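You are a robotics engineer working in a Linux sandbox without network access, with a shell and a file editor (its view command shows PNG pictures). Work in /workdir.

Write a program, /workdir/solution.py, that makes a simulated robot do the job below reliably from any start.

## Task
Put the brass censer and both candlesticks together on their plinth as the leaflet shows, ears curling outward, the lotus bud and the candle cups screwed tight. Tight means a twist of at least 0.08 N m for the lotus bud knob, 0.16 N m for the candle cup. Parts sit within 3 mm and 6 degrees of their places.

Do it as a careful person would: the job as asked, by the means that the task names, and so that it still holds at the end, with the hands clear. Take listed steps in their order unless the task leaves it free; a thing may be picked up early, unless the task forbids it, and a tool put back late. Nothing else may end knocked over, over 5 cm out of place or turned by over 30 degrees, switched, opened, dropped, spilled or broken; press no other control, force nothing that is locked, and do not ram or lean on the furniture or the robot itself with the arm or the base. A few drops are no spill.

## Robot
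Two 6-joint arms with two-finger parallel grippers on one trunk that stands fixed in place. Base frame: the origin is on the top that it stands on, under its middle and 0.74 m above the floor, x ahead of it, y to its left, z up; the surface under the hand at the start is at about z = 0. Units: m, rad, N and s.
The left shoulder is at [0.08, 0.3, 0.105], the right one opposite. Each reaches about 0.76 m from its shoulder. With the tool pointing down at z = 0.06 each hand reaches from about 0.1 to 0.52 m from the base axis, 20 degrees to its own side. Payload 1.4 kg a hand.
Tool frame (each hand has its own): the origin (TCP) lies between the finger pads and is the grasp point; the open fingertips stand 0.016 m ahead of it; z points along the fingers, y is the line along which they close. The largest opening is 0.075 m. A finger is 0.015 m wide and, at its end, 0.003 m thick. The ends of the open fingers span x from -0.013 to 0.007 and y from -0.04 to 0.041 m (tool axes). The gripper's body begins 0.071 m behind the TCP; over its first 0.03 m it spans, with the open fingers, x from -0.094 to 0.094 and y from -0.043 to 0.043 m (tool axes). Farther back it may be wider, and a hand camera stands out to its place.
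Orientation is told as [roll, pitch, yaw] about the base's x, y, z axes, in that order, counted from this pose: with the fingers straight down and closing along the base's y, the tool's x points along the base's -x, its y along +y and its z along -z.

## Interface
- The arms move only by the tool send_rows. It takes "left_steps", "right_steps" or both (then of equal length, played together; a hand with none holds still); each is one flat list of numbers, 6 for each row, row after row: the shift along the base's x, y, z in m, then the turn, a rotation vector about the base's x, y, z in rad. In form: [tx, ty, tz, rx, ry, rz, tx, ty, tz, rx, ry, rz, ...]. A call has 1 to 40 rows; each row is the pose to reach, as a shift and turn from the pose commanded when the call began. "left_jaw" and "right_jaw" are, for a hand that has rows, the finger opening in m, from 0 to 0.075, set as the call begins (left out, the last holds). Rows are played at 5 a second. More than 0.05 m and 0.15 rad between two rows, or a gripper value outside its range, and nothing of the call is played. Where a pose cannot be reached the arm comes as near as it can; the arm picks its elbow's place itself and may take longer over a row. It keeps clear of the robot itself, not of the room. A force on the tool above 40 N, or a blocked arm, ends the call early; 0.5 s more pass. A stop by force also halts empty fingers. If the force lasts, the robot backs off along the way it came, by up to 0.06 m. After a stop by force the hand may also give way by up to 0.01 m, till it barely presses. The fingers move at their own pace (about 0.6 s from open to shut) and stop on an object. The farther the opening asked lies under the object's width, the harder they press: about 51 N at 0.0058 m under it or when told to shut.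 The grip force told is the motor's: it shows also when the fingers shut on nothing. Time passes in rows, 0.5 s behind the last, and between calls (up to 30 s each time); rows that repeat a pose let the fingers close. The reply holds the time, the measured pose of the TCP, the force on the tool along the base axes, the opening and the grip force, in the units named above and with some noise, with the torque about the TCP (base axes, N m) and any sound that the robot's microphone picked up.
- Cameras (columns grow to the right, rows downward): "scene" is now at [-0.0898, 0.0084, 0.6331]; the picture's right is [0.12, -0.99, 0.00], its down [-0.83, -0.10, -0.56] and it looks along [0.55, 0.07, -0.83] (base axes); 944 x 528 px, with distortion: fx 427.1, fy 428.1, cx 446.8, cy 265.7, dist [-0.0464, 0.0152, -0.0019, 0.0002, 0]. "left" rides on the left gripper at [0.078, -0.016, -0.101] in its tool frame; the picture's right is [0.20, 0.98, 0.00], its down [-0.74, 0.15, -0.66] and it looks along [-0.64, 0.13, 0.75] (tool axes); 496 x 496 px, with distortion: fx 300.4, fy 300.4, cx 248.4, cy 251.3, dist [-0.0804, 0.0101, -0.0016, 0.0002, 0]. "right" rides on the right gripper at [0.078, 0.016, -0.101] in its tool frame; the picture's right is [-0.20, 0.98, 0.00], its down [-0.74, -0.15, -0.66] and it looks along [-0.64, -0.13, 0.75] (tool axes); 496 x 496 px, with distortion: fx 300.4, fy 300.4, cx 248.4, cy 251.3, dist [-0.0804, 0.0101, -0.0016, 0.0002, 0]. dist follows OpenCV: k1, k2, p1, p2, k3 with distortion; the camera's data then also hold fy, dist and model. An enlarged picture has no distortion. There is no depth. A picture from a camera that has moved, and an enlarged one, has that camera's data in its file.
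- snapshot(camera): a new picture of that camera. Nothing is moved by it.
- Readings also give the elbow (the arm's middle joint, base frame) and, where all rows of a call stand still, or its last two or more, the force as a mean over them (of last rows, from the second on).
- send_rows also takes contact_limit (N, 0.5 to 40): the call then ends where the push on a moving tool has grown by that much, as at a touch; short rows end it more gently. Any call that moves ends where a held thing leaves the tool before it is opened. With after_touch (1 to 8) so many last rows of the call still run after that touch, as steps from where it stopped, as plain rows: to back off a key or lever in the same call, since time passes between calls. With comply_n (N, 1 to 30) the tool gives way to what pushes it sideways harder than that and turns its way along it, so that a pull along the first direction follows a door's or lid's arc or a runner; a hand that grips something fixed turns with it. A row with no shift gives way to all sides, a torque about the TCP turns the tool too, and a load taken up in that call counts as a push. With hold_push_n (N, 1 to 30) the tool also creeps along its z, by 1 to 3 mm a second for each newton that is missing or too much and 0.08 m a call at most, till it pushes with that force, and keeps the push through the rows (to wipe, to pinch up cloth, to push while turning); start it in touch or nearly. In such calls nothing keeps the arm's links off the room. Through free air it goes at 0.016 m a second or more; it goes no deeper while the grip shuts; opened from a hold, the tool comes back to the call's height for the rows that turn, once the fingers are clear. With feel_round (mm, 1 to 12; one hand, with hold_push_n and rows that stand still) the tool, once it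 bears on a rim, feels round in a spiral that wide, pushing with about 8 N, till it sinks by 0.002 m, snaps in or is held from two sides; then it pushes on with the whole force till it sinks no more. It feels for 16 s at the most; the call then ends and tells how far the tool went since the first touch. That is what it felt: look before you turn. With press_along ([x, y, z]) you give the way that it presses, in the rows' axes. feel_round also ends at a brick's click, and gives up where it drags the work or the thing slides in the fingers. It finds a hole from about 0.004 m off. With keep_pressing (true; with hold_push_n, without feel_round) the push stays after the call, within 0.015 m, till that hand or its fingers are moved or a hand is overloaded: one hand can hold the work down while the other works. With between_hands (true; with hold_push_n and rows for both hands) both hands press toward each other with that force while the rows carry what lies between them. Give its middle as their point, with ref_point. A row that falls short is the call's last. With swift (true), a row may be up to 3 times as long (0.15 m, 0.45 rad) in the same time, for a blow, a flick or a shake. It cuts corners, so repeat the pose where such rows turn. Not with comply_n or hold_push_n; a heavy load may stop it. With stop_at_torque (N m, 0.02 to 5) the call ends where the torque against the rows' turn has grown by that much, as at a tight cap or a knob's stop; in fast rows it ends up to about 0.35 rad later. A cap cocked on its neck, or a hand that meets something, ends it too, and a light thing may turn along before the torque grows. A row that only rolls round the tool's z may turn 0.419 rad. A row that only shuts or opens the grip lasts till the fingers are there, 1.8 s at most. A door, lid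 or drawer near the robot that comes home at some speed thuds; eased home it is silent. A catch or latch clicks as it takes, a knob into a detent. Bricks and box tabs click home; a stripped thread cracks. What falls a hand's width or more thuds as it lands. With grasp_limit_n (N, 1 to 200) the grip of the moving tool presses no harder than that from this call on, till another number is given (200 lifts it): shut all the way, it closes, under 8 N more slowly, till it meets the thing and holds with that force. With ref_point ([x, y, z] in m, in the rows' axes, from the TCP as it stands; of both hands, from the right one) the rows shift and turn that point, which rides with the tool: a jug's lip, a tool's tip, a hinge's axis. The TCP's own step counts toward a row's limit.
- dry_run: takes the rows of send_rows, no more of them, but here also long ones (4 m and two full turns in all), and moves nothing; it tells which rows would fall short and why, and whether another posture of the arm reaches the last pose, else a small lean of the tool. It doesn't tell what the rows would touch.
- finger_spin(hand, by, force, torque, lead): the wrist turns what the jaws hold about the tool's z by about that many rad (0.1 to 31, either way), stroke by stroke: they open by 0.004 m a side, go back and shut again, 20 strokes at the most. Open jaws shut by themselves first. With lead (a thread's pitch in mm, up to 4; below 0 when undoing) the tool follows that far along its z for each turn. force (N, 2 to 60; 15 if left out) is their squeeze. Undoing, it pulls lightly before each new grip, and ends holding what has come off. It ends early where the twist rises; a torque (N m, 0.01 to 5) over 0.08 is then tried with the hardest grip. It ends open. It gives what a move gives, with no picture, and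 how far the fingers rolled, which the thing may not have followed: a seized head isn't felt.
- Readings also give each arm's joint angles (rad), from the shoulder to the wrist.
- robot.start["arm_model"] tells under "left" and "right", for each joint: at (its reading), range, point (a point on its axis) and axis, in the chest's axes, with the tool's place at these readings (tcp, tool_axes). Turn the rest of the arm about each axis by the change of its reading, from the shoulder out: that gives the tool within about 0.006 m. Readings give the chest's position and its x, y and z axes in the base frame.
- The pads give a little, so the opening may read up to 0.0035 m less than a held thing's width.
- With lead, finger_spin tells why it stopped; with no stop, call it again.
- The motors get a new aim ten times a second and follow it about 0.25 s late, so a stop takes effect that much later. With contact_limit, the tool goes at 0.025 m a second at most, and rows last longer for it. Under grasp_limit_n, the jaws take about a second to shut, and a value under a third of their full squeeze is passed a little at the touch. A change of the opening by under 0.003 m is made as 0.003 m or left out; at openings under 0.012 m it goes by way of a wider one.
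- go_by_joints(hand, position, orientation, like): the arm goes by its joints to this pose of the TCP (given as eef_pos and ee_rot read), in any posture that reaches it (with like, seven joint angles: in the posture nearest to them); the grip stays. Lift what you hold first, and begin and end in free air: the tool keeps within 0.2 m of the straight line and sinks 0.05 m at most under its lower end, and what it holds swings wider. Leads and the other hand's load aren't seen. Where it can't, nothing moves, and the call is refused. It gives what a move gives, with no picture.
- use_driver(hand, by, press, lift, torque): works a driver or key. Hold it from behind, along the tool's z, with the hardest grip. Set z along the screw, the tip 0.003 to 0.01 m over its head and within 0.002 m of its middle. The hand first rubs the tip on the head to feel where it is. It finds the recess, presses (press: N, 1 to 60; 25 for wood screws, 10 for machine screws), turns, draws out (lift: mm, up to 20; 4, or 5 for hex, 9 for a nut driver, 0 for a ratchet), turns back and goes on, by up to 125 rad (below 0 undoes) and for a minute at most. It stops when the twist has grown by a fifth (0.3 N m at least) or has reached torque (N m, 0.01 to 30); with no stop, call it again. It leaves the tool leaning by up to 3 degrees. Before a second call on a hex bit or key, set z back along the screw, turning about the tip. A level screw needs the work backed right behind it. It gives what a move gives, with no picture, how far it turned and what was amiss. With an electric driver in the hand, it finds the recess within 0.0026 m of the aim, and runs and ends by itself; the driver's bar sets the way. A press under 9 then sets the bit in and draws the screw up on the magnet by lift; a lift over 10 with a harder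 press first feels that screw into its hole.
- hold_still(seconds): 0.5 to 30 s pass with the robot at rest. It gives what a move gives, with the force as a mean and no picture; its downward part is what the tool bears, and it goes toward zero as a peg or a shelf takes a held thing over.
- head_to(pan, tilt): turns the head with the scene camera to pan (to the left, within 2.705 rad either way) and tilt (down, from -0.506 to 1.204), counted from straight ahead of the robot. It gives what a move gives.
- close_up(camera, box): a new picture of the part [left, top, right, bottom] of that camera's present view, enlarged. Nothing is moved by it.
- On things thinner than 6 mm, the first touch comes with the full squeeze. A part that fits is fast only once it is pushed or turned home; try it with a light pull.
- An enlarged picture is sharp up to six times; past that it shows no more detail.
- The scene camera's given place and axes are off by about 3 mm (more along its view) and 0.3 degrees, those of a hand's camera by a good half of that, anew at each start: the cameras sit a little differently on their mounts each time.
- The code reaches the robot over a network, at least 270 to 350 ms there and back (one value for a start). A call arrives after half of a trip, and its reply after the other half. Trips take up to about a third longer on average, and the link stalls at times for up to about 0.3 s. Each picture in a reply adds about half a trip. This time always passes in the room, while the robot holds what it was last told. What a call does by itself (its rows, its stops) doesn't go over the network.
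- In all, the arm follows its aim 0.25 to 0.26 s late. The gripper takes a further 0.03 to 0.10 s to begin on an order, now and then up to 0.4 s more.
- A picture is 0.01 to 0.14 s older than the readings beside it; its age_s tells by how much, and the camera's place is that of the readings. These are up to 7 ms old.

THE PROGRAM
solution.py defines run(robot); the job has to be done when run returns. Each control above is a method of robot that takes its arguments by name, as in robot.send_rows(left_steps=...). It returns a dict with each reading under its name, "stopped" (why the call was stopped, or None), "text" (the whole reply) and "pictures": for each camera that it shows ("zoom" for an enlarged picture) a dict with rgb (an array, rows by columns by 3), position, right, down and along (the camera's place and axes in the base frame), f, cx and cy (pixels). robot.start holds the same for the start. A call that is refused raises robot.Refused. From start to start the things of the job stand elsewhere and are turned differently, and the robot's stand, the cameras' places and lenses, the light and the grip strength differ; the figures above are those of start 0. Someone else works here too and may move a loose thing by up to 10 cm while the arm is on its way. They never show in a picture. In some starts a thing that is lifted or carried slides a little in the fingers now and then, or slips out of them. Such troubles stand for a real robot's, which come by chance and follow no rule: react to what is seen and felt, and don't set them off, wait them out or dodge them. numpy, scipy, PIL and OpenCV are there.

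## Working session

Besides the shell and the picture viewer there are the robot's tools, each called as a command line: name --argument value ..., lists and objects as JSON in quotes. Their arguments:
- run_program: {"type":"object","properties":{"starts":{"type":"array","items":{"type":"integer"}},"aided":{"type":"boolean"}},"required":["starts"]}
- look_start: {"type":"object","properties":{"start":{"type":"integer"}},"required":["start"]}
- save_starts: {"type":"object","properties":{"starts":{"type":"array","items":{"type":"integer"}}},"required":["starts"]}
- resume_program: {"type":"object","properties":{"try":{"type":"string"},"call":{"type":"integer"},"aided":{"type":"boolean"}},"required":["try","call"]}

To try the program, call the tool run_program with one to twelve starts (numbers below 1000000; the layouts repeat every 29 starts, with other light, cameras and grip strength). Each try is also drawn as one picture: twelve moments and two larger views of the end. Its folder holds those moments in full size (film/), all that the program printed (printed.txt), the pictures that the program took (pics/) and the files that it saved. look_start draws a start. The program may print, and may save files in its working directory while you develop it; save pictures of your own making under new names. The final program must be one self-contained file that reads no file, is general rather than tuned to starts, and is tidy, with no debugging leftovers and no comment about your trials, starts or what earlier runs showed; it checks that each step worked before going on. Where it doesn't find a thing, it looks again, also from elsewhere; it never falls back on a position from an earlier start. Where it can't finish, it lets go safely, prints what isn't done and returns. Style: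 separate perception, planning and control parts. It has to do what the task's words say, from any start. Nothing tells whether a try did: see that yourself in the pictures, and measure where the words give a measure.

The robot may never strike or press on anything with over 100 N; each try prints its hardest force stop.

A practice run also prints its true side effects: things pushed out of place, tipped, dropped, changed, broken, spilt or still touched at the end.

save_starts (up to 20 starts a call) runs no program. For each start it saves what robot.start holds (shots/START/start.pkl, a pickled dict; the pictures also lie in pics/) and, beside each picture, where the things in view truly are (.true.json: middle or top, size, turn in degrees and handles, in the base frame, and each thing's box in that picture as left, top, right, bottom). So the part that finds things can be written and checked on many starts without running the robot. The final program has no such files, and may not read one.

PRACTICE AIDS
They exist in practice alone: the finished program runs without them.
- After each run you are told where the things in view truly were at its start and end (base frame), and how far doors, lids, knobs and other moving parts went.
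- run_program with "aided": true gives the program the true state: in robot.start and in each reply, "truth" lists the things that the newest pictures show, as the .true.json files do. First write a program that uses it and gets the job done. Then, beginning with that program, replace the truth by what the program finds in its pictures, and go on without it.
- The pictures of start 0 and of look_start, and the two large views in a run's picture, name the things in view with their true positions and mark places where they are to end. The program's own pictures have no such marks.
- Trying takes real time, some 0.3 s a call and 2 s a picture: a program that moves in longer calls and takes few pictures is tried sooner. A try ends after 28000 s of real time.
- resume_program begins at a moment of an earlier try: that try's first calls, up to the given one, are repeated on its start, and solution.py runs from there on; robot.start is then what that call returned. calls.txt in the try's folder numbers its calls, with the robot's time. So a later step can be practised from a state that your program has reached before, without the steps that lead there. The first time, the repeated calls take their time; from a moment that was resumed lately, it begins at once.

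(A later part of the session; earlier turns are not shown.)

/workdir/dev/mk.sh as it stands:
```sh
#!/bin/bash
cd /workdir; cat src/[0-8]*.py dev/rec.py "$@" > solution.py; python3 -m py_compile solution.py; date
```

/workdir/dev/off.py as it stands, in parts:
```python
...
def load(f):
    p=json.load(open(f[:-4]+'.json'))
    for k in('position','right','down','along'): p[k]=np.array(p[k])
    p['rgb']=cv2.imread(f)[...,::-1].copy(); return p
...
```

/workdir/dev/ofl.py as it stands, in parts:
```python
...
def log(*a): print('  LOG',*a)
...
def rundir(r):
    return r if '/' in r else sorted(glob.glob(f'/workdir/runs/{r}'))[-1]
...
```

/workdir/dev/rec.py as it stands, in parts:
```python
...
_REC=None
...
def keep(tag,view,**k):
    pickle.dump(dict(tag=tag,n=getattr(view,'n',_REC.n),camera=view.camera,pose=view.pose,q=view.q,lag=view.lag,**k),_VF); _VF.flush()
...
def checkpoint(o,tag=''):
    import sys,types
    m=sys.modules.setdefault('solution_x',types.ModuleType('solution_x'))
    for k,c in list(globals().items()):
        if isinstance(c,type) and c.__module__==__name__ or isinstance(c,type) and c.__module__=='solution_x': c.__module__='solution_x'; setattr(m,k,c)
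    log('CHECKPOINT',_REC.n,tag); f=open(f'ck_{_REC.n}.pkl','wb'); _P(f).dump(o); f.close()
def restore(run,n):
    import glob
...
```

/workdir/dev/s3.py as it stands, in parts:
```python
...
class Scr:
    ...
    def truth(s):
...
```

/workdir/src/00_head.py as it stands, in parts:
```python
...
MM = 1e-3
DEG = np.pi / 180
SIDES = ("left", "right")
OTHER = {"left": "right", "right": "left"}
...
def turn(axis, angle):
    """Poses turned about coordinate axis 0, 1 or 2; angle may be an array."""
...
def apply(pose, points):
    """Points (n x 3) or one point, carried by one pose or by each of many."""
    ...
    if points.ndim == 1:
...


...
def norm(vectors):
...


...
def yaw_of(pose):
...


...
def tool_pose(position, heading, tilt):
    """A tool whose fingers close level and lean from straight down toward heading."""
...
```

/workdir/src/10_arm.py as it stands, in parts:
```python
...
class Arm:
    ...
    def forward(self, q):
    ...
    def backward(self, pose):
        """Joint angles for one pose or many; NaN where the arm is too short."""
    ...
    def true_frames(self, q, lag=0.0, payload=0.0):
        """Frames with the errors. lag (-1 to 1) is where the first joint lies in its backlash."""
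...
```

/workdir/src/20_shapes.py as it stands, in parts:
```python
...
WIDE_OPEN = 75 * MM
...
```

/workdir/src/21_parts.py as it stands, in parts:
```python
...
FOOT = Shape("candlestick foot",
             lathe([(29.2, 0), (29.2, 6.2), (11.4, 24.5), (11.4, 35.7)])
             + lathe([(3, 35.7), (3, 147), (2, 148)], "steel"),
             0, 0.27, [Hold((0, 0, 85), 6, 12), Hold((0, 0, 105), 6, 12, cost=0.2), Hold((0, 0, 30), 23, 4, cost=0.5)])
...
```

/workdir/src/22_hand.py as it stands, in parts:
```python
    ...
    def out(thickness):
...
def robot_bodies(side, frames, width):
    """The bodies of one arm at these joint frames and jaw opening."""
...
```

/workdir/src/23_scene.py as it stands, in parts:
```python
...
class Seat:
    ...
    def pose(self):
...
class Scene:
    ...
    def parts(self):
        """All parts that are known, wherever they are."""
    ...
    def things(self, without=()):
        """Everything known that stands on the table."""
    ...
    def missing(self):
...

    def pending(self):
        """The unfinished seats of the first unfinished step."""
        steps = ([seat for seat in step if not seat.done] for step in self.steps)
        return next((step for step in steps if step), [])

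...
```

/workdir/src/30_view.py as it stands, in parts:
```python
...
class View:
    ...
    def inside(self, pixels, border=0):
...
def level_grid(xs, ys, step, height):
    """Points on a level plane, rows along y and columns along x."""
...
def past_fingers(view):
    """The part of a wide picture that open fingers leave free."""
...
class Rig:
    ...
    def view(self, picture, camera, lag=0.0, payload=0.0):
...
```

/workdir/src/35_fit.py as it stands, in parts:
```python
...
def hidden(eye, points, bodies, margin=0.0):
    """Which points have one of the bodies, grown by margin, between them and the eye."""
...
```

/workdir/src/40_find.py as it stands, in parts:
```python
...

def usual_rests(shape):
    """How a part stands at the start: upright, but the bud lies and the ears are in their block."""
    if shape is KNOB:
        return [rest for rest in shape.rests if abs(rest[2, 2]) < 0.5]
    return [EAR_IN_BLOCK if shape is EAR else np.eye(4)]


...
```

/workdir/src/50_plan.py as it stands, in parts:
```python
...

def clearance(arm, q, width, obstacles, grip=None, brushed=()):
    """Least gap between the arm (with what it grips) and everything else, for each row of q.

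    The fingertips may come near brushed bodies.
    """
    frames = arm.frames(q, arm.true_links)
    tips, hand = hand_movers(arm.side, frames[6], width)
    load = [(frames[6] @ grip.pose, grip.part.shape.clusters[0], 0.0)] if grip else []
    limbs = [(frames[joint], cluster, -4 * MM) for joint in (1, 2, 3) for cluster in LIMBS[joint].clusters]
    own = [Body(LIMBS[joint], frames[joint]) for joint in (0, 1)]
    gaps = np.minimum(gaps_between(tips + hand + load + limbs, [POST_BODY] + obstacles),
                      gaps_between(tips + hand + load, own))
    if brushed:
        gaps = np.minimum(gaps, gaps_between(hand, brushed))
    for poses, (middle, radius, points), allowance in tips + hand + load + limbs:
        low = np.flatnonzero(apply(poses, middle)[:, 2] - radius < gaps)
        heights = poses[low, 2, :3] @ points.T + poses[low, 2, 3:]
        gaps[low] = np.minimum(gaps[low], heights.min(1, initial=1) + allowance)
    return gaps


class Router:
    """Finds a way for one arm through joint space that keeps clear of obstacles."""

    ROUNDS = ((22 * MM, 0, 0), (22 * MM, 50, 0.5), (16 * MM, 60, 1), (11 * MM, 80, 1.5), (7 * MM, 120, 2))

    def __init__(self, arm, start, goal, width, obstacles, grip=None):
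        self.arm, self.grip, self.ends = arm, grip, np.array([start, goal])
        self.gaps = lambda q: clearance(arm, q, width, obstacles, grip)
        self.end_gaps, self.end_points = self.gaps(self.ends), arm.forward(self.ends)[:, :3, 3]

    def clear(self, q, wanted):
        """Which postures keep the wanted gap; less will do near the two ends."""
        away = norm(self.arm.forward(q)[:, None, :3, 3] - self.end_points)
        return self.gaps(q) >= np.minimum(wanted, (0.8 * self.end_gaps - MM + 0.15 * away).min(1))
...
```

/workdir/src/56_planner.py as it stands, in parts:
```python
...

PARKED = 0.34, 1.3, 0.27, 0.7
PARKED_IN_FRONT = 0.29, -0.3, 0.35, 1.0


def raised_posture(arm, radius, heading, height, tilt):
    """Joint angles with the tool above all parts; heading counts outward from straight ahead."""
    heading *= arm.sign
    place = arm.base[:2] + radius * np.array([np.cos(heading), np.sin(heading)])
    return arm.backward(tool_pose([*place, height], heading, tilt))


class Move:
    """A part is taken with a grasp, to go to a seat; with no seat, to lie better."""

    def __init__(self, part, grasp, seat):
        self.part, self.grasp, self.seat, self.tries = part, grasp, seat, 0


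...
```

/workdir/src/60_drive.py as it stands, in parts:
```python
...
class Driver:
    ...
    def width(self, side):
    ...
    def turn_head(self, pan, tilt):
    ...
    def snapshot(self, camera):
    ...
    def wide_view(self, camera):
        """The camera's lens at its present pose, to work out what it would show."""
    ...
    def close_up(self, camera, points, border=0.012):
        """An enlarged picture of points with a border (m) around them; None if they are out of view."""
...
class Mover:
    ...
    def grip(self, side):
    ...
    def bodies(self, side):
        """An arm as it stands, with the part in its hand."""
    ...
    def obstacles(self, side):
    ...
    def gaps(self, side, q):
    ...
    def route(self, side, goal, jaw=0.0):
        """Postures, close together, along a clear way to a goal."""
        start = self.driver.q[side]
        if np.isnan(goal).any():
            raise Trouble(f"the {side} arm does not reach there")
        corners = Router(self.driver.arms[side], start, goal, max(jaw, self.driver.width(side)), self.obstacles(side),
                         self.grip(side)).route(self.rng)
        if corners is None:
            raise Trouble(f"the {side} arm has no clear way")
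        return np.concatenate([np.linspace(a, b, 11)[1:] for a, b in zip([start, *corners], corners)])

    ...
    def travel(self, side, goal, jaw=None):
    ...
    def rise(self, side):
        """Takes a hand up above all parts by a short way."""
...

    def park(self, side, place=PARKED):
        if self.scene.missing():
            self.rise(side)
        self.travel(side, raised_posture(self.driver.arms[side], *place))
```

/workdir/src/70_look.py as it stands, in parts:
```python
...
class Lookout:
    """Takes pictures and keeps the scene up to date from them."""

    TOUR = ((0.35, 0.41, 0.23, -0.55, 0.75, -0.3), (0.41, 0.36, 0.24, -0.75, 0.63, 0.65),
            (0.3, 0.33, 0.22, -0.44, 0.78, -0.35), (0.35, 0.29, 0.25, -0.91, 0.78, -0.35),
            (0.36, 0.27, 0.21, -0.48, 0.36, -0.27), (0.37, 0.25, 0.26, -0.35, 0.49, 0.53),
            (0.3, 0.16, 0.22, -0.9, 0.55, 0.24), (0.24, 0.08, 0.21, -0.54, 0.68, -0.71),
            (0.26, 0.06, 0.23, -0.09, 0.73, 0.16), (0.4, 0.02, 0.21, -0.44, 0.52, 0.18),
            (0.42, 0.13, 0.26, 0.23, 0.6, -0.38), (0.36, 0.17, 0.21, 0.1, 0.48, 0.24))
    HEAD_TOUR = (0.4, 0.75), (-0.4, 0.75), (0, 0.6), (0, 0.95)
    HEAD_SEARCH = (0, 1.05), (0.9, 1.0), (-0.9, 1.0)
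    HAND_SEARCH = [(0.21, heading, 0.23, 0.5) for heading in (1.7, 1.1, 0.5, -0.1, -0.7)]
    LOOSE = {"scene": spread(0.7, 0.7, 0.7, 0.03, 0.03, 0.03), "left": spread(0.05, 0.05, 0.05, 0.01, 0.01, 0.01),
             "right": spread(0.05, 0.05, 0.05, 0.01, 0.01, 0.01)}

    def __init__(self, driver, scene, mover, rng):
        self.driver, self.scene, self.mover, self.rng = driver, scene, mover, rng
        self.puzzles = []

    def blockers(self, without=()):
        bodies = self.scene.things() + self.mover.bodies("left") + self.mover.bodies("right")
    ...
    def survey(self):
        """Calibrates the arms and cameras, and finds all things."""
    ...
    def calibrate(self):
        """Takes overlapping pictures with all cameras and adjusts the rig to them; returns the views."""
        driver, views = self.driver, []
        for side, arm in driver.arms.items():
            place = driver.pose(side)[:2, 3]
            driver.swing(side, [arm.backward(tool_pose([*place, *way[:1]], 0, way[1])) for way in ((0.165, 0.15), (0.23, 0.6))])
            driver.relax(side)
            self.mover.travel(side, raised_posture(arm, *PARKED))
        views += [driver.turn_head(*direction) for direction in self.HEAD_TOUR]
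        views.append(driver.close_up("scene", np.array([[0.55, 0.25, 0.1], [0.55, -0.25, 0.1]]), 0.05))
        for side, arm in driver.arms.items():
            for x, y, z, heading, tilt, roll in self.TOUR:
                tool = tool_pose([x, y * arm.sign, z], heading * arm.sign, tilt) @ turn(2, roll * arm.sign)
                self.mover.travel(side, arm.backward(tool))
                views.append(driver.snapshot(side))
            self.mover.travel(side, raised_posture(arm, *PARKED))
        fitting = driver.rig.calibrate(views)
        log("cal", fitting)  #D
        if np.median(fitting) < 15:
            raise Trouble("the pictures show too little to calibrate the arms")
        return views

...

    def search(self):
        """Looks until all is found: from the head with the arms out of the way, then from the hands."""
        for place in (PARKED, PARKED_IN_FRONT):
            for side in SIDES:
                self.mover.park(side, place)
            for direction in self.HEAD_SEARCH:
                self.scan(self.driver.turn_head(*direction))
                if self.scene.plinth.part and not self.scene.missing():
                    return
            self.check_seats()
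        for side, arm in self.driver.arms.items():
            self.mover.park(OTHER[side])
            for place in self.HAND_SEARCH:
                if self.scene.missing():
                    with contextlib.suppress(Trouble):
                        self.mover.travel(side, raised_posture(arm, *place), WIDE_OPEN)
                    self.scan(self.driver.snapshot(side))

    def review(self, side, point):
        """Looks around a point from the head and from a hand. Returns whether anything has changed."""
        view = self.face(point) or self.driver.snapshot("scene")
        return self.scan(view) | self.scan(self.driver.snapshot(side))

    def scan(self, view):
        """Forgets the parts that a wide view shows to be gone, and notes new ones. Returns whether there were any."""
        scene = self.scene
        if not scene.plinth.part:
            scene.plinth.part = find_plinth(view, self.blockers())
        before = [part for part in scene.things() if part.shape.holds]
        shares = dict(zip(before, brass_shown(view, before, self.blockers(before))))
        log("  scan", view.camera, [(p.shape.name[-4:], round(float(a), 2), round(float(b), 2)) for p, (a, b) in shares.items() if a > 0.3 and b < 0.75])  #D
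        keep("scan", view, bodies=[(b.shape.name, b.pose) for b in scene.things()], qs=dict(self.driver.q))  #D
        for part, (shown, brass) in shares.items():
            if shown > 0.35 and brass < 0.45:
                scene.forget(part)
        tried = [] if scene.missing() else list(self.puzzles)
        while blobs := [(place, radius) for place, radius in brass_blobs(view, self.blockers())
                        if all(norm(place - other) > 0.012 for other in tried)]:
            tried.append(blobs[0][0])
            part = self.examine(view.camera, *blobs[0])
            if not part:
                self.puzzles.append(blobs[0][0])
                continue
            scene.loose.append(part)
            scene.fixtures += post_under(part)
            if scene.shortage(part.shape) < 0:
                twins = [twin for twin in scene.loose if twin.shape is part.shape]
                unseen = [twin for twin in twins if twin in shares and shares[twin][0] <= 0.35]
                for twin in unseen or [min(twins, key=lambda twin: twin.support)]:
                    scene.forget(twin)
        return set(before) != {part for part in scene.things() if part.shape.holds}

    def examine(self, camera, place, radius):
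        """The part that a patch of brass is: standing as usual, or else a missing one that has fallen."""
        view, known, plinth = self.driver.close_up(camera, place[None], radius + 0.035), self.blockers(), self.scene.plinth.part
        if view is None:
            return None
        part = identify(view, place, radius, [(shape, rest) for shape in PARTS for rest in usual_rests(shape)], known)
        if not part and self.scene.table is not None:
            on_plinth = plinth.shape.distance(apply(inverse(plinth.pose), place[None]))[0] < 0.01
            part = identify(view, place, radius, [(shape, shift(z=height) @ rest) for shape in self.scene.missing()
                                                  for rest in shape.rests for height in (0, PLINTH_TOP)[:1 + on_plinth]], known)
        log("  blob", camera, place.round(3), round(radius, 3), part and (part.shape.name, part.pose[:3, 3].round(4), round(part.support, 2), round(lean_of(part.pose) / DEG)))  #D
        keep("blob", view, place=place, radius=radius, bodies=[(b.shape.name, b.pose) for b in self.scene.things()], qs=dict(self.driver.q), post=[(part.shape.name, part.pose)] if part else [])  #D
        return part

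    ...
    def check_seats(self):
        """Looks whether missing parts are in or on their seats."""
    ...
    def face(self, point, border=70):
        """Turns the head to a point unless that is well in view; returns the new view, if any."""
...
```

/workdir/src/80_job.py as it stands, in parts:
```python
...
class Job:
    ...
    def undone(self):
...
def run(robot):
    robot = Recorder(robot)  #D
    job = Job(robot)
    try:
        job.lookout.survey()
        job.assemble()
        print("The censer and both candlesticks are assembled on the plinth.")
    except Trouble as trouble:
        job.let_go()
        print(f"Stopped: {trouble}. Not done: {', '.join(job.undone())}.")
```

View /tmp/m.png

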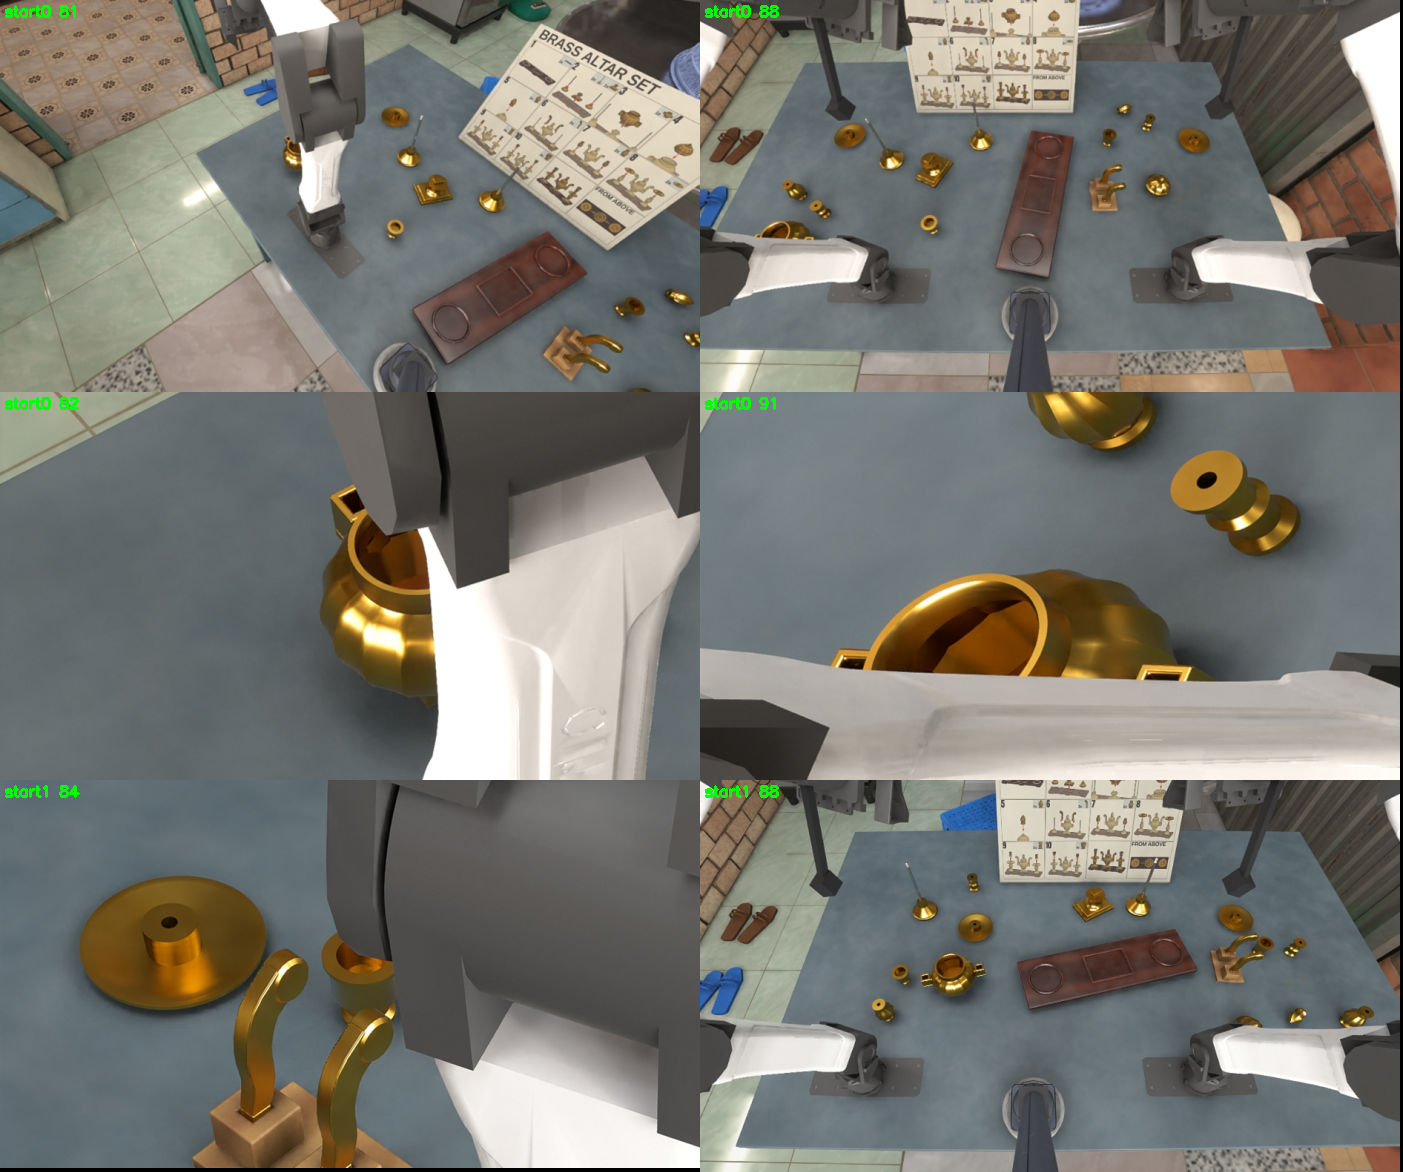

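```bash
cd /workdir && python3 - <<'E'
import re
def sub(f,a,b,c=1):
    s=open(f).read(); assert a in s,(f,a); open(f,'w').write(s.replace(a,b,c))
sub('src/40_find.py','''def usual_rests(shape):''','''def well_seen(view, points, blockers):
    """Which points a wide view shows with room for a part around them."""
    pixels, mask = view.pixels(points), past_fingers(view)
    seen = view.inside(pixels, 30) & ((norm(points - view.eye) < 0.5) | (view.camera == "scene"))
    for corner in itertools.product((-25, 25), repeat=2):
        seen[seen] = mask[tuple((pixels[seen] + corner).astype(int).T[::-1])] > 0
    seen[seen] = ~hidden(view.eye, points[seen], blockers, 8 * MM)
    return seen


def usual_rests(shape):''')
sub('src/56_planner.py','''class Move:''','''def best_lookout(arm, start, lens, mount, eye, places, weights, obstacles, rng):
    """The raised posture in which the head (at eye) and the hand's camera see the most weight of places.

    Returns that weight, the posture, and the middle of what the head sees.
    """
    q = rng.uniform([-1.5, -1.0, 0.6, -0.3, 0.3, -1.9], [1.5, 0.9, 2.6, 1.45, 2.8, 1.9], (2500, 6))
    tools = arm.forward(q)
    q = q[(abs(tools[:, 2, 3] - 0.25) < 0.05) & (tools[:, 2, 2] < -0.5)][:150]
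    q = q[clearance(arm, q, WIDE_OPEN, obstacles, floor=FOOT.high[2]) > 0.03][:50]
    lens, choices = copy.copy(lens), [(0.0, start, places[weights.argmax()])]
    for angles in q:
        frames = arm.true_frames(angles)
        bodies, lens.pose = robot_bodies(arm.side, frames, WIDE_OPEN), frames[6] @ mount
        by_head = weights * ~hidden(eye, places, bodies, 8 * MM)
        seen = np.maximum(0.7 * by_head, weights * well_seen(lens, places, bodies[3:])).sum()
        choices.append((seen, angles, np.average(places, 0, by_head + 1e-9)))
    return max(choices, key=lambda choice: choice[0])


class Move:''')
sub('src/56_planner.py','''PARKED = 0.34, 1.3, 0.27, 0.7
PARKED_IN_FRONT = 0.29, -0.3, 0.35, 1.0


def raised_posture(arm, radius, heading, height, tilt):
    """Joint angles with the tool above all parts; heading counts outward from straight ahead."""
    heading *= arm.sign
    place = arm.base[:2] + radius * np.array([np.cos(heading), np.sin(heading)])
    return arm.backward(tool_pose([*place, height], heading, tilt))
''','''def parked(arm):
    """Joint angles with the hand out to its side, above all parts."""
    heading = 1.3 * arm.sign
    return arm.backward(tool_pose([*arm.base[:2] + 0.34 * turn(2, heading)[:2, 0], 0.27], heading, 0.7))
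''')
sub('src/56_planner.py','raised_posture(arm, *PARKED)','parked(arm)')
s=open('src/70_look.py').read().replace('raised_posture(arm, *PARKED)','parked(arm)'); open('src/70_look.py','w').write(s)
sub('src/50_plan.py','''def clearance(arm, q, width, obstacles, grip=None, brushed=()):''','''def clearance(arm, q, width, obstacles, grip=None, brushed=(), floor=0.0):''')
sub('src/50_plan.py','''    The fingertips may come near brushed bodies.
''','''    The fingertips may come near brushed bodies. The hand has to stay above floor.
''')
sub('src/50_plan.py','''    for poses, (middle, radius, points), allowance in tips + hand + load + limbs:
        low = np.flatnonzero(apply(poses, middle)[:, 2] - radius < gaps)
        heights = poses[low, 2, :3] @ points.T + poses[low, 2, 3:]
        gaps[low] = np.minimum(gaps[low], heights.min(1, initial=1) + allowance)
''','''    for movers, level in ((tips + hand + load, floor), (limbs, 0.0)):
        for poses, (middle, radius, points), allowance in movers:
            low = np.flatnonzero(apply(poses, middle)[:, 2] - radius - level < gaps)
            heights = poses[low, 2, :3] @ points.T + poses[low, 2, 3:] - level
            gaps[low] = np.minimum(gaps[low], heights.min(1, initial=1) + allowance)
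''')
sub('src/50_plan.py','''    def __init__(self, arm, start, goal, width, obstacles, grip=None):
        self.arm, self.grip, self.ends = arm, grip, np.array([start, goal])
        self.gaps = lambda q: clearance(arm, q, width, obstacles, grip)
''','''    def __init__(self, arm, start, goal, width, obstacles, grip=None, floor=0.0):
        self.arm, self.grip, self.ends = arm, grip, np.array([start, goal])
        floor *= clearance(arm, self.ends, width, [], grip, floor=floor).min() > 0.01
        self.gaps = lambda q: clearance(arm, q, width, obstacles, grip, floor=floor)
''')
sub('src/50_plan.py','''    """Finds a way for one arm through joint space that keeps clear of obstacles."""
''','''    """Finds a way for one arm through joint space that keeps clear of obstacles.

    If both ends have the hand above floor, it stays there all the way.
    """
''')
sub('src/60_drive.py','''        corners = Router(self.driver.arms[side], start, goal, max(jaw, self.driver.width(side)), self.obstacles(side),
                         self.grip(side)).route(self.rng)
''','''        floor = max((shape.high[2] for shape in self.scene.missing()), default=0.0)
        corners = Router(self.driver.arms[side], start, goal, max(jaw, self.driver.width(side)), self.obstacles(side),
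                         self.grip(side), floor).route(self.rng)
''')
sub('src/60_drive.py','''    def park(self, side, place=PARKED):
        if self.scene.missing():
            self.rise(side)
        self.travel(side, raised_posture(self.driver.arms[side], *place))''','''    def park(self, side):
        if self.scene.missing():
            self.rise(side)
        self.travel(side, parked(self.driver.arms[side]))''')
s=open('src/70_look.py').read()
a=s.index('    def search(self):'); b=s.index('    def review(self')
s=s[:a]+'''    def search(self):
        """Looks until all is found: from the head, and then with an arm posed to show what was hidden."""
        self.unseen[:] = 1
        for side in SIDES:
            self.mover.park(side)
        for attempt in range(self.LOOKS):
            if self.scene.plinth.part and not self.scene.missing():
                break
            if attempt < len(self.HEAD_SEARCH):
                self.scan(self.driver.turn_head(*self.HEAD_SEARCH[attempt]))
            elif attempt == len(self.HEAD_SEARCH):
                self.check_seats()
            else:
                with contextlib.suppress(Trouble):
                    self.look_from_elsewhere()

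    def look_from_elsewhere(self):
        driver, lookouts = self.driver, {}
        for side, arm in driver.arms.items():
            own = (self.PLACES[:, 1] * arm.sign > -0.05) & (self.unseen > 0.02 * self.unseen.max())
            if own.any():
                lookouts[side] = best_lookout(arm, driver.q[side], driver.wide_view(side), driver.rig.mounts[side],
                                              driver.wide_view("scene").eye, self.PLACES[own], self.unseen[own],
                                              self.scene.things(), self.rng)
        side = max(lookouts, key=lambda side: lookouts[side][0])
        log("  lookout", side, round(lookouts[side][0], 1), "of", self.unseen.sum().round(1), lookouts[side][2].round(2))  #D
        self.mover.park(OTHER[side])
        self.mover.travel(side, lookouts[side][1], WIDE_OPEN)
        self.review(side, lookouts[side][2], 200)

'''+s[b:]
s=s.replace('''    HAND_SEARCH = [(0.21, heading, 0.23, 0.5) for heading in (1.7, 1.1, 0.5, -0.1, -0.7)]
''','''    LOOKS = 18
    PLACES = np.array([place for place in level_grid((-0.01, 0.64), (-0.81, 0.82), 0.03, 0.02).reshape(-1, 3)
                       if 0.1 < np.hypot(place[0] - 0.06, abs(place[1]) - 0.3) < 0.6 and norm(place) > 0.1])
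''')
s=s.replace('''        self.puzzles = []
''','''        self.puzzles, self.unseen = [], np.ones(len(self.PLACES))
''')
s=s.replace('''    """Takes pictures and keeps the scene up to date from them."""
''','''    """Takes pictures and keeps the scene up to date from them.

    puzzles are where brass was seen but no part made out. unseen weighs the places to be searched.
    """
''')
s=s.replace('''    def review(self, side, point):''','''    def review(self, side, point, border=70):''').replace('''view = self.face(point) or self.driver.snapshot("scene")''','''view = self.face(point, border) or self.driver.snapshot("scene")''')
s=s.replace('''        tried = [] if scene.missing() else list(self.puzzles)
''','''        if scene.missing():
            self.unseen[well_seen(view, self.PLACES, self.blockers())] *= 0.05
            self.unseen[hidden(view.eye, self.PLACES, [b for b in scene.fixtures if b.shape.look == "paper"])] = 0
        tried = [] if scene.missing() else list(self.puzzles)
''')
s=s.replace('''                self.puzzles.append(blobs[0][0])
                continue
''','''                self.note_puzzle(blobs[0][0])
                continue
''')
s=s.replace('''    def examine(self, camera''','''    def note_puzzle(self, place):
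        if all(norm(place - other) > 0.02 for other in self.puzzles):
            self.unseen[norm(self.PLACES - place) < 0.04] += 3
        self.puzzles.append(place)

    def examine(self, camera''')
open('src/70_look.py','w').write(s)
E
grep -n "PARKED\|raised_posture" src/* dev/plan_test.py; cat > /tmp/t3.py <<'E'
exec(open('/workdir/dev/ofl.py').read())
job=restore('017_start0',124); L=job.lookout; d=job.driver
print(len(Lookout.PLACES))
L.unseen=np.ones(len(L.PLACES))
eye=d.wide_view('scene').eye
for s in SIDES: d.q[s]=parked(d.arms[s])
L.unseen[~hidden(eye,L.PLACES,L.blockers(),8*MM)]*=0.05**2
L.unseen[hidden(eye, L.PLACES, [b for b in job.scene.fixtures if b.shape.look == "paper"])] = 0
print(L.unseen.sum())
for it in range(8):
    t=time.time(); side=SIDES[it%2]; arm=d.arms[side]
    own = (L.PLACES[:, 1] * arm.sign > -0.05) & (L.unseen > 0.02 * L.unseen.max())
    w,q,f=best_lookout(arm, d.q[side], d.wide_view(side), d.rig.mounts[side],eye, L.PLACES[own], L.unseen[own],job.scene.things(), L.rng)
    d.q[side]=q
    L.unseen[~hidden(eye,L.PLACES,L.blockers(),8*MM)]*=0.05
    L.unseen[well_seen(d.wide_view(side),L.PLACES,L.blockers())]*=0.05
    print(side,round(w,1),q.round(2),f.round(2),L.unseen.sum().round(1),round(time.time()-t,2))
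    d.q[side]=parked(arm)
print(L.PLACES[L.unseen>0.5][:,:2].round(2).tolist())
print([(t['name'],t['centre']) for t in pickle.load(open(rundir('017_start0')+'/truth.pkl','rb')) if 'stem' in t['name']])
E
python3 /tmp/t3.py
```

```text
1032
372.51
left 100.4 [0.48 0.65 0.81 1.05 2.29 0.7 ] [0.26 0.46 0.02] 287.7 0.24
right 142.8 [0.44 0.74 0.75 0.83 0.95 1.59] [ 0.29 -0.46  0.02] 150.6 0.15
left 55.6 [-0.5  -0.72  1.98  1.13  1.29 -0.83] [0.31 0.19 0.02] 138.4 0.09
right 61.5 [-0.3  -0.64  2.29  0.6   2.2  -0.8 ] [ 0.3  -0.15  0.02] 128.0 0.1
left 43.4 [-0.26 -0.91  2.21  1.08  2.06 -1.71] [0.28 0.12 0.02] 125.5 0.09
right 62.5 [-0.55  0.11  1.67  1.38  0.8   1.57] [ 0.31 -0.12  0.02] 123.4 0.09
left 43.1 [-0.23 -0.72  1.85  1.41  1.9   0.79] [0.28 0.14 0.02] 123.0 0.08
right 58.5 [-0.19 -0.42  2.    1.13  1.04  0.84] [ 0.3  -0.09  0.02] 118.0 0.09
[[0.08, -0.42], [0.11, -0.42], [0.41, -0.42], [0.44, -0.42], [0.11, -0.39], [0.14, -0.39], [0.17, -0.36], [0.29, -0.33], [0.47, -0.33], [0.5, -0.33], [0.26, -0.3], [0.29, -0.3], [0.32, -0.3], [0.47, -0.3], [0.5, -0.3], [0.26, -0.27], [0.29, -0.27], [0.53, -0.27], [0.53, -0.24], [0.41, -0.21], [0.44, -0.21], [0.23, -0.18], [0.26, -0.18], [0.29, -0.18], [0.32, -0.18], [0.41, -0.18], [0.44, -0.18], [0.23, -0.15], [0.26, -0.15], [0.29, -0.15], [0.32, -0.09], [0.35, -0.09], [0.38, -0.09], [0.41, -0.09], [0.17, -0.06], [0.2, -0.06], [0.23, -0.06], [0.26, -0.06], [0.29, -0.06], [0.32, -0.06], [0.35, -0.06], [0.38, -0.06], [0.41, -0.06], [0.44, -0.06], [0.11, -0.03], [0.14, -0.03], [0.17, -0.03], [0.2, -0.03], [0.23, -0.03], [0.26, -0.03], [0.29, -0.03], [0.32, -0.03], [0.35, -0.03], [0.38, -0.03], [0.41, -0.03], [0.44, -0.03], [0.11, 0.0], [0.14, 0.0], [0.17, 0.0], [0.2, 0.0], [0.23, 0.0], [0.26, 0.0], [0.29, 0.0], [0.32, 0.0], [0.35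, 0.0], [0.38, 0.0], [0.41, 0.0], [0.44, 0.0], [0.11, 0.03], [0.14, 0.03], [0.17, 0.03], [0.2, 0.03], [0.23, 0.03], [0.26, 0.03], [0.29, 0.03], [0.11, 0.06], [0.14, 0.06], [0.41, 0.12], [0.44, 0.12], [0.5, 0.15], [0.17, 0.21], [0.2, 0.21], [0.35, 0.21], [0.38, 0.21], [0.2, 0.24], [0.32, 0.24], [0.35, 0.24], [0.38, 0.24], [0.35, 0.33], [0.38, 0.33], [0.14, 0.36], [0.62, 0.36], [0.11, 0.39], [0.14, 0.39], [0.17, 0.39], [0.08, 0.42], [0.11, 0.42], [0.14, 0.42], [0.17, 0.42], [0.11, 0.45], [0.14, 0.45], [0.17, 0.45], [0.2, 0.45], [0.23, 0.45], [0.44, 0.45], [0.2, 0.48], [0.23, 0.48], [0.44, 0.48], [0.26, 0.51], [0.26, 0.54], [0.29, 0.54], [0.29, 0.57]]
[('fluted stem', [0.266, 0.534, 0.025])]
```

```bash
cd /workdir && cat > dev/ed.py <<'E'
def sub(f,a,b,c=1):
    f=f if '/' in f else __import__('glob').glob(f'/workdir/src/{f}*')[0]
    s=open(f).read(); assert a in s,(f,a); open(f,'w').write(s.replace(a,b,c))
def between(f,a,b,new):
    f=f if '/' in f else __import__('glob').glob(f'/workdir/src/{f}*')[0]
    s=open(f).read(); i=s.index(a); j=s.index(b,i+1) if b else len(s); open(f,'w').write(s[:i]+new+s[j:])
E
python3 - <<'E'
exec(open('/workdir/dev/ed.py').read())
sub('70','''            self.unseen[well_seen(view, self.PLACES, self.blockers())] *= 0.05
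            self.unseen[hidden(view.eye, self.PLACES, [b for b in scene.fixtures if b.shape.look == "paper"])] = 0
''','''            self.unseen[well_seen(view, self.PLACES, self.blockers(scene.things()))] *= 0.15
            self.unseen[well_seen(view, self.PLACES, self.blockers())] *= 0.3
''')
sub('70','''        self.unseen[:] = 1
''','''        boards = [body for body in self.scene.fixtures if body.shape.look == "paper"]
        self.unseen[:] = ~hidden(self.driver.wide_view("scene").eye, self.PLACES, boards)
''')
sub('70','0.03, 0.02).reshape(-1, 3)','0.03, 0.03).reshape(-1, 3)')
E
cat > /tmp/t3.py <<'E'
exec(open('/workdir/dev/ofl.py').read())
job=restore('017_start0',124); L=job.lookout; d=job.driver
L.unseen=np.ones(len(L.PLACES))
eye=d.wide_view('scene').eye
for s in SIDES: d.q[s]=parked(d.arms[s])
def head():
    L.unseen[~hidden(eye,L.PLACES,L.blockers(job.scene.things()),8*MM)]*=0.15
    L.unseen[~hidden(eye,L.PLACES,L.blockers(),8*MM)]*=0.3
head();head()
L.unseen[hidden(eye, L.PLACES, [b for b in job.scene.fixtures if b.shape.look == "paper"])] = 0
print(L.unseen.sum())
for it in range(10):
    t=time.time(); side=SIDES[it%2]; arm=d.arms[side]
    own = (L.PLACES[:, 1] * arm.sign > -0.05) & (L.unseen > 0.02 * L.unseen.max())
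    w,q,f=best_lookout(arm, d.q[side], d.wide_view(side), d.rig.mounts[side],eye, L.PLACES[own], L.unseen[own],job.scene.things(), L.rng)
    d.q[side]=q
    head()
    L.unseen[well_seen(d.wide_view(side),L.PLACES,L.blockers(job.scene.things()))]*=0.05
    print(side,round(w,1),q.round(2),f.round(2),L.unseen.sum().round(1),round(time.time()-t,2))
    d.q[side]=parked(arm)
print(L.PLACES[L.unseen>0.5][:,:2].round(2).tolist())
E
python3 /tmp/t3.py
```

```text
267.69055
left 70.8 [1.18 0.53 0.87 1.3  1.32 1.58] [0.25 0.64 0.03] 150.1 0.24
right 92.4 [ 0.9   0.77  0.63  1.11  1.94 -1.24] [ 0.29 -0.63  0.03] 23.0 0.14
left 4.0 [-0.76 -0.68  1.97  1.28  1.51  1.29] [0.22 0.46 0.03] 18.6 0.08
right 4.1 [1.03 0.61 0.86 0.76 1.6  1.28] [ 0.29 -0.63  0.03] 12.9 0.08
left 2.1 [0.55 0.44 0.79 1.16 1.24 0.19] [0.25 0.67 0.03] 9.9 0.08
right 0.7 [ 0.46  0.54  0.86  1.38  0.93 -1.52] [ 0.11 -0.42  0.03] 8.7 0.07
left 0.2 [-0.23 -0.72  1.85  1.41  1.9   0.79] [0.2  0.48 0.03] 8.4 0.06
right 0.1 [-1.16  0.76  0.7   0.71  1.34 -1.  ] [ 0.18 -0.36  0.03] 8.3 0.06
left 0.0 [ 0.38 -0.94  2.08  1.43  2.19 -0.87] [0.13 0.41 0.03] 8.3 0.07
right 0.0 [-1.3  -0.1   1.44  1.1   1.57 -0.  ] [ 0.11 -0.39  0.03] 8.3 0.06
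[[0.11, -0.39], [0.14, -0.39], [0.14, 0.36], [0.11, 0.39], [0.14, 0.39], [0.08, 0.42], [0.11, 0.42], [0.14, 0.42]]
```

```bash
cd /workdir && python3 - <<'E'
exec(open('/workdir/dev/ed.py').read())
between('56','def best_lookout','class Move:','''def best_lookout(arm, lens, mount, eye, places, weights, scene, rng):
    """The raised posture in which the head (at eye) and the hand's camera see the most weight of places.

    Returns that weight, the posture, and the middle of what the head sees.
    """
    q = rng.uniform([-2.2, -1.2, 0.8, 0, 0.3, -1.9], [2.2, 0.9, 2.9, 1.45, 2.8, 1.9], (6000, 6))
    tools = arm.forward(q)
    q = q[(abs(tools[:, 2, 3] - scene.floor() - 0.1) < 0.06) & (tools[:, 2, 2] < -0.5) & (tools[:, 0, 3] > 0)][:400]
    q = q[clearance(arm, q, WIDE_OPEN, scene.things(), floor=scene.floor()) > 0.025][:150]
    lens, choices = copy.copy(lens), [(0.0, parked(arm), places[weights.argmax()])]
    for angles in q:
        frames = arm.true_frames(angles)
        bodies, lens.pose = robot_bodies(arm.side, frames, WIDE_OPEN), frames[6] @ mount
        by_head = weights * ~hidden(eye, places, bodies, 8 * MM)
        seen = np.maximum(0.7 * by_head, weights * well_seen(lens, places, bodies[3:])).sum()
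        choices.append((seen, angles, np.average(places, 0, by_head + 1e-9)))
    return max(choices, key=lambda choice: choice[0])


''')
sub('23','''    def pending(self):''','''    def floor(self):
        """How high a hand has to stay for parts whose places are not known."""
        return max((shape.high[2] for shape in self.missing()), default=0.0)

    def pending(self):''')
sub('60','''        floor = max((shape.high[2] for shape in self.scene.missing()), default=0.0)
''','')
sub('60','self.grip(side), floor)','self.grip(side), self.scene.floor())')
sub('70','''best_lookout(arm, driver.q[side], driver.wide_view(side), driver.rig.mounts[side],
                                              driver.wide_view("scene").eye, self.PLACES[own], self.unseen[own],
                                              self.scene.things(), self.rng)''','''best_lookout(arm, driver.wide_view(side), driver.rig.mounts[side],
                                              driver.wide_view("scene").eye, self.PLACES[own], self.unseen[own],
                                              self.scene, self.rng)''')
E
sed -i 's/best_lookout(arm, d.q\[side\], /best_lookout(arm, /; s/job.scene.things(), L.rng/job.scene, L.rng/' /tmp/t3.py; python3 /tmp/t3.py
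```

```text
267.69055
left 73.1 [-1.98  0.11  1.72  1.37  0.76 -1.01] [0.34 0.63 0.03] 191.8 0.4
right 105.7 [ 1.1   0.67  1.02  1.43  2.36 -0.63] [ 0.29 -0.61  0.03] 47.4 0.29
left 19.2 [ 1.08  0.62  0.95  1.06  2.15 -1.22] [0.21 0.59 0.03] 21.3 0.22
right 5.3 [-1.75  0.36  1.47  1.04  0.62 -0.59] [ 0.3  -0.52  0.03] 14.8 0.22
left 6.5 [-0.31 -0.26  2.06  1.38  2.04  1.51] [0.18 0.54 0.03] 8.6 0.2
right 2.1 [0.54 0.69 0.98 0.79 1.53 0.81] [ 0.15 -0.52  0.03] 5.5 0.21
left 2.4 [-2.02 -0.37  2.28  1.44  0.74  1.2 ] [0.18 0.56 0.03] 4.3 0.22
right 2.2 [-0.75 -0.15  1.82  1.45  1.55  0.82] [ 0.2  -0.36  0.03] 2.2 0.19
left 1.4 [-0.57 -0.31  2.03  1.42  1.96  0.85] [0.19 0.57 0.03] 0.8 0.24
right 0.1 [-0.8  -0.81  2.28  1.45  1.85 -1.85] [ 0.14 -0.66  0.03] 0.7 0.2
[]
```

```bash
cd /workdir && python3 - <<'E'
exec(open('/workdir/dev/ed.py').read())
sub('80','''        job.lookout.survey()
''','''        job.lookout.survey()
        after_survey(job)  #D
''')
sub('80','''        print(f"Stopped: {trouble}. Not done: {', '.join(job.undone())}.")
''','''        print(f"Stopped: {trouble}. Not done: {', '.join(job.undone())}.")
    log("END", job.undone(), "cpu", time.process_time())  #D
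''')
open('dev/rec.py','a').write('''def after_survey(job):
    sc=job.scene; checkpoint(job,'survey')
    L=[b for b in sc.fixtures if b.shape.name=='leaflet']
    log('LEAFLET',[(b.pose[:3,3].round(3),round(yaw_of(b.pose)/DEG),b.shape.low.round(3),b.shape.high.round(3)) for b in L],'MISSING',[s.name for s in sc.missing()])
    if L and _REC.truth:
        P=apply(L[0].pose,L[0].shape.corners); job.lookout.face(P.mean(0),200); keep('leaflet',job.driver.close_up('scene',P,0.0))
''')
E
dev/mk.sh; free -m | head -2
```

```text
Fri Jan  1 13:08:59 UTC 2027
               total        used        free      shared  buff/cache   available
Mem:            3984         269        3808          13          61        3715
```

run_program --starts '[0,1]' --aided true

```text
start 0: the program ran to its end; ended at 1573 s after 1258 calls; force stops 0; side effects: none; picture: runs/018_start0/film.png
truly, at the start (base frame, m): altar plinth middle [0.258, -0.02, 0.013], turned -12.0 degrees; censer stand middle [0.333, 0.228, 0.028], turned -26.0 degrees; censer bowl middle [0.136, 0.492, 0.038], turned 87.0 degrees; censer ear middle [0.241, -0.176, 0.048], turned -89.0 degrees; censer ear middle [0.286, -0.176, 0.048], turned -89.0 degrees; censer lid middle [0.286, -0.295, 0.022], turned 179.0 degrees; candlestick foot middle [0.364, 0.338, 0.074], turned -110.0 degrees; fluted stem middle [0.266, 0.534, 0.025], turned 1.0 degrees; drip pan middle [0.442, 0.466, 0.008], turned 101.0 degrees; candlestick foot middle [0.422, 0.123, 0.074], turned 23.0 degrees; drip pan middle [0.424, -0.419, 0.008], turned 66.0 degrees; plain neck middle [0.47, -0.305, 0.019], turned 178.0 degrees; lotus bud knob middle [0.526, -0.255, 0.013], turned 107.0 degrees; candle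 cup middle [0.182, 0.21, 0.017], turned 177.0 degrees; candle cup middle [0.419, -0.195, 0.017], turned -109.0 degrees; ear block middle [0.264, -0.166, 0.013], turned -89.0 degrees
truly, at the end (base frame, m): altar plinth middle [0.262, -0.023, 0.013], turned -9.0 degrees; censer stand middle [0.263, -0.023, 0.048], turned -10.0 degrees; censer bowl middle [0.264, -0.024, 0.103], turned -11.0 degrees; censer ear middle [0.241, -0.176, 0.048], turned -89.0 degrees; censer ear middle [0.286, -0.176, 0.048], turned -89.0 degrees; censer lid middle [0.264, -0.023, 0.155], turned 156.0 degrees; candlestick foot middle [0.133, -0.002, 0.094], turned -75.0 degrees; candlestick foot middle [0.393, -0.045, 0.094], turned -36.0 degrees; fluted stem middle [0.122, -0.369, 0.025], turned -11.0 degrees; drip pan middle [0.424, -0.419, 0.008], turned 66.0 degrees; plain neck middle [0.47, -0.305, 0.019], turned 178.0 degrees; lotus bud knob middle [0.246, 0.096, 0.013], turned -62.0 degrees; candle cup middle [0.182, 0.21, 0.017], turned 177.0 degrees; candle cup middle [0.419, -0.195, 0.017], turned -109.0 degrees; ear block middle [0.264, -0.166, 0.013], turned -89.0 degrees; altar set leaflet middle [0.617, 0.095, 0.133], turned -90.0 degrees
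Stopped: the left arm has no clear way. Not done: lotus bud not in place, censer ear not in place, censer ear not in place, fluted stem not in place, fluted stem not in place, drip pan not in place, drip pan not in place, plain neck not in place, plain neck not in place, candle cup not in place, candle cup not in place.

start 1: the program ran to its end; ended at 2205 s after 1895 calls; force stops 0; side effects: none; picture: runs/018_start1/film.png
truly, at the start (base frame, m): altar plinth middle [0.283, -0.154, 0.013], turned -76.0 degrees; censer stand middle [0.455, -0.142, 0.028], turned -59.0 degrees; censer bowl middle [0.249, 0.156, 0.038], turned 103.0 degrees; censer ear middle [0.267, -0.422, 0.048], turned -94.0 degrees; censer ear middle [0.312, -0.425, 0.048], turned -94.0 degrees; censer lid middle [0.142, -0.41, 0.022], turned -168.0 degrees; candlestick foot middle [0.444, 0.252, 0.074], turned 80.0 degrees; fluted stem middle [0.18, 0.286, 0.025], turned -172.0 degrees; drip pan middle [0.394, 0.129, 0.008], turned 65.0 degrees; plain neck middle [0.518, 0.143, 0.019], turned 166.0 degrees; candlestick foot middle [0.455, -0.249, 0.074], turned -95.0 degrees; fluted stem middle [0.161, -0.622, 0.025], turned 150.0 degrees; drip pan middle [0.42, -0.472, 0.008], turned -30.0 degrees; plain neck middle [0.328, -0.568, 0.019], turned 159.0 degrees; lotus bud knob middle [0.167, -0.512, 0.013], turned -56.0 degrees; candle cup middle [0.26, 0.266, 0.017], turned 31.0 degrees
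truly, at the end (base frame, m): altar plinth middle [0.282, -0.155, 0.013], turned -76.0 degrees; censer stand middle [0.282, -0.154, 0.048], turned -76.0 degrees; censer bowl middle [0.282, -0.154, 0.103], turned 102.0 degrees; censer ear middle [0.267, -0.422, 0.048], turned -94.0 degrees; censer ear middle [0.312, -0.425, 0.048], turned -94.0 degrees; censer lid middle [0.227, 0.096, 0.022], turned -128.0 degrees; candlestick foot middle [0.251, -0.027, 0.094], turned 72.0 degrees; fluted stem middle [0.18, 0.286, 0.025], turned -172.0 degrees; drip pan middle [0.394, 0.129, 0.008], turned 65.0 degrees; plain neck middle [0.518, 0.143, 0.019], turned 166.0 degrees; candlestick foot middle [0.314, -0.282, 0.094], turned 142.0 degrees; fluted stem middle [0.161, -0.622, 0.025], turned 150.0 degrees; drip pan middle [0.42, -0.472, 0.008], turned -30.0 degrees; plain neck middle [0.328, -0.568, 0.019], turned 159.0 degrees; lotus bud knob middle [0.167, -0.512, 0.013], turned -56.0 degrees; candle cup middle [0.26, 0.266, 0.017], turned 31.0 degrees
Stopped: the censer lid does not go into its seat. Not done: censer lid not in place, lotus bud not in place, censer ear not in place, censer ear not in place, fluted stem not in place, fluted stem not in place, drip pan not in place, drip pan not in place, plain neck not in place, plain neck not in place, candle cup not in place, candle cup not in place.
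```

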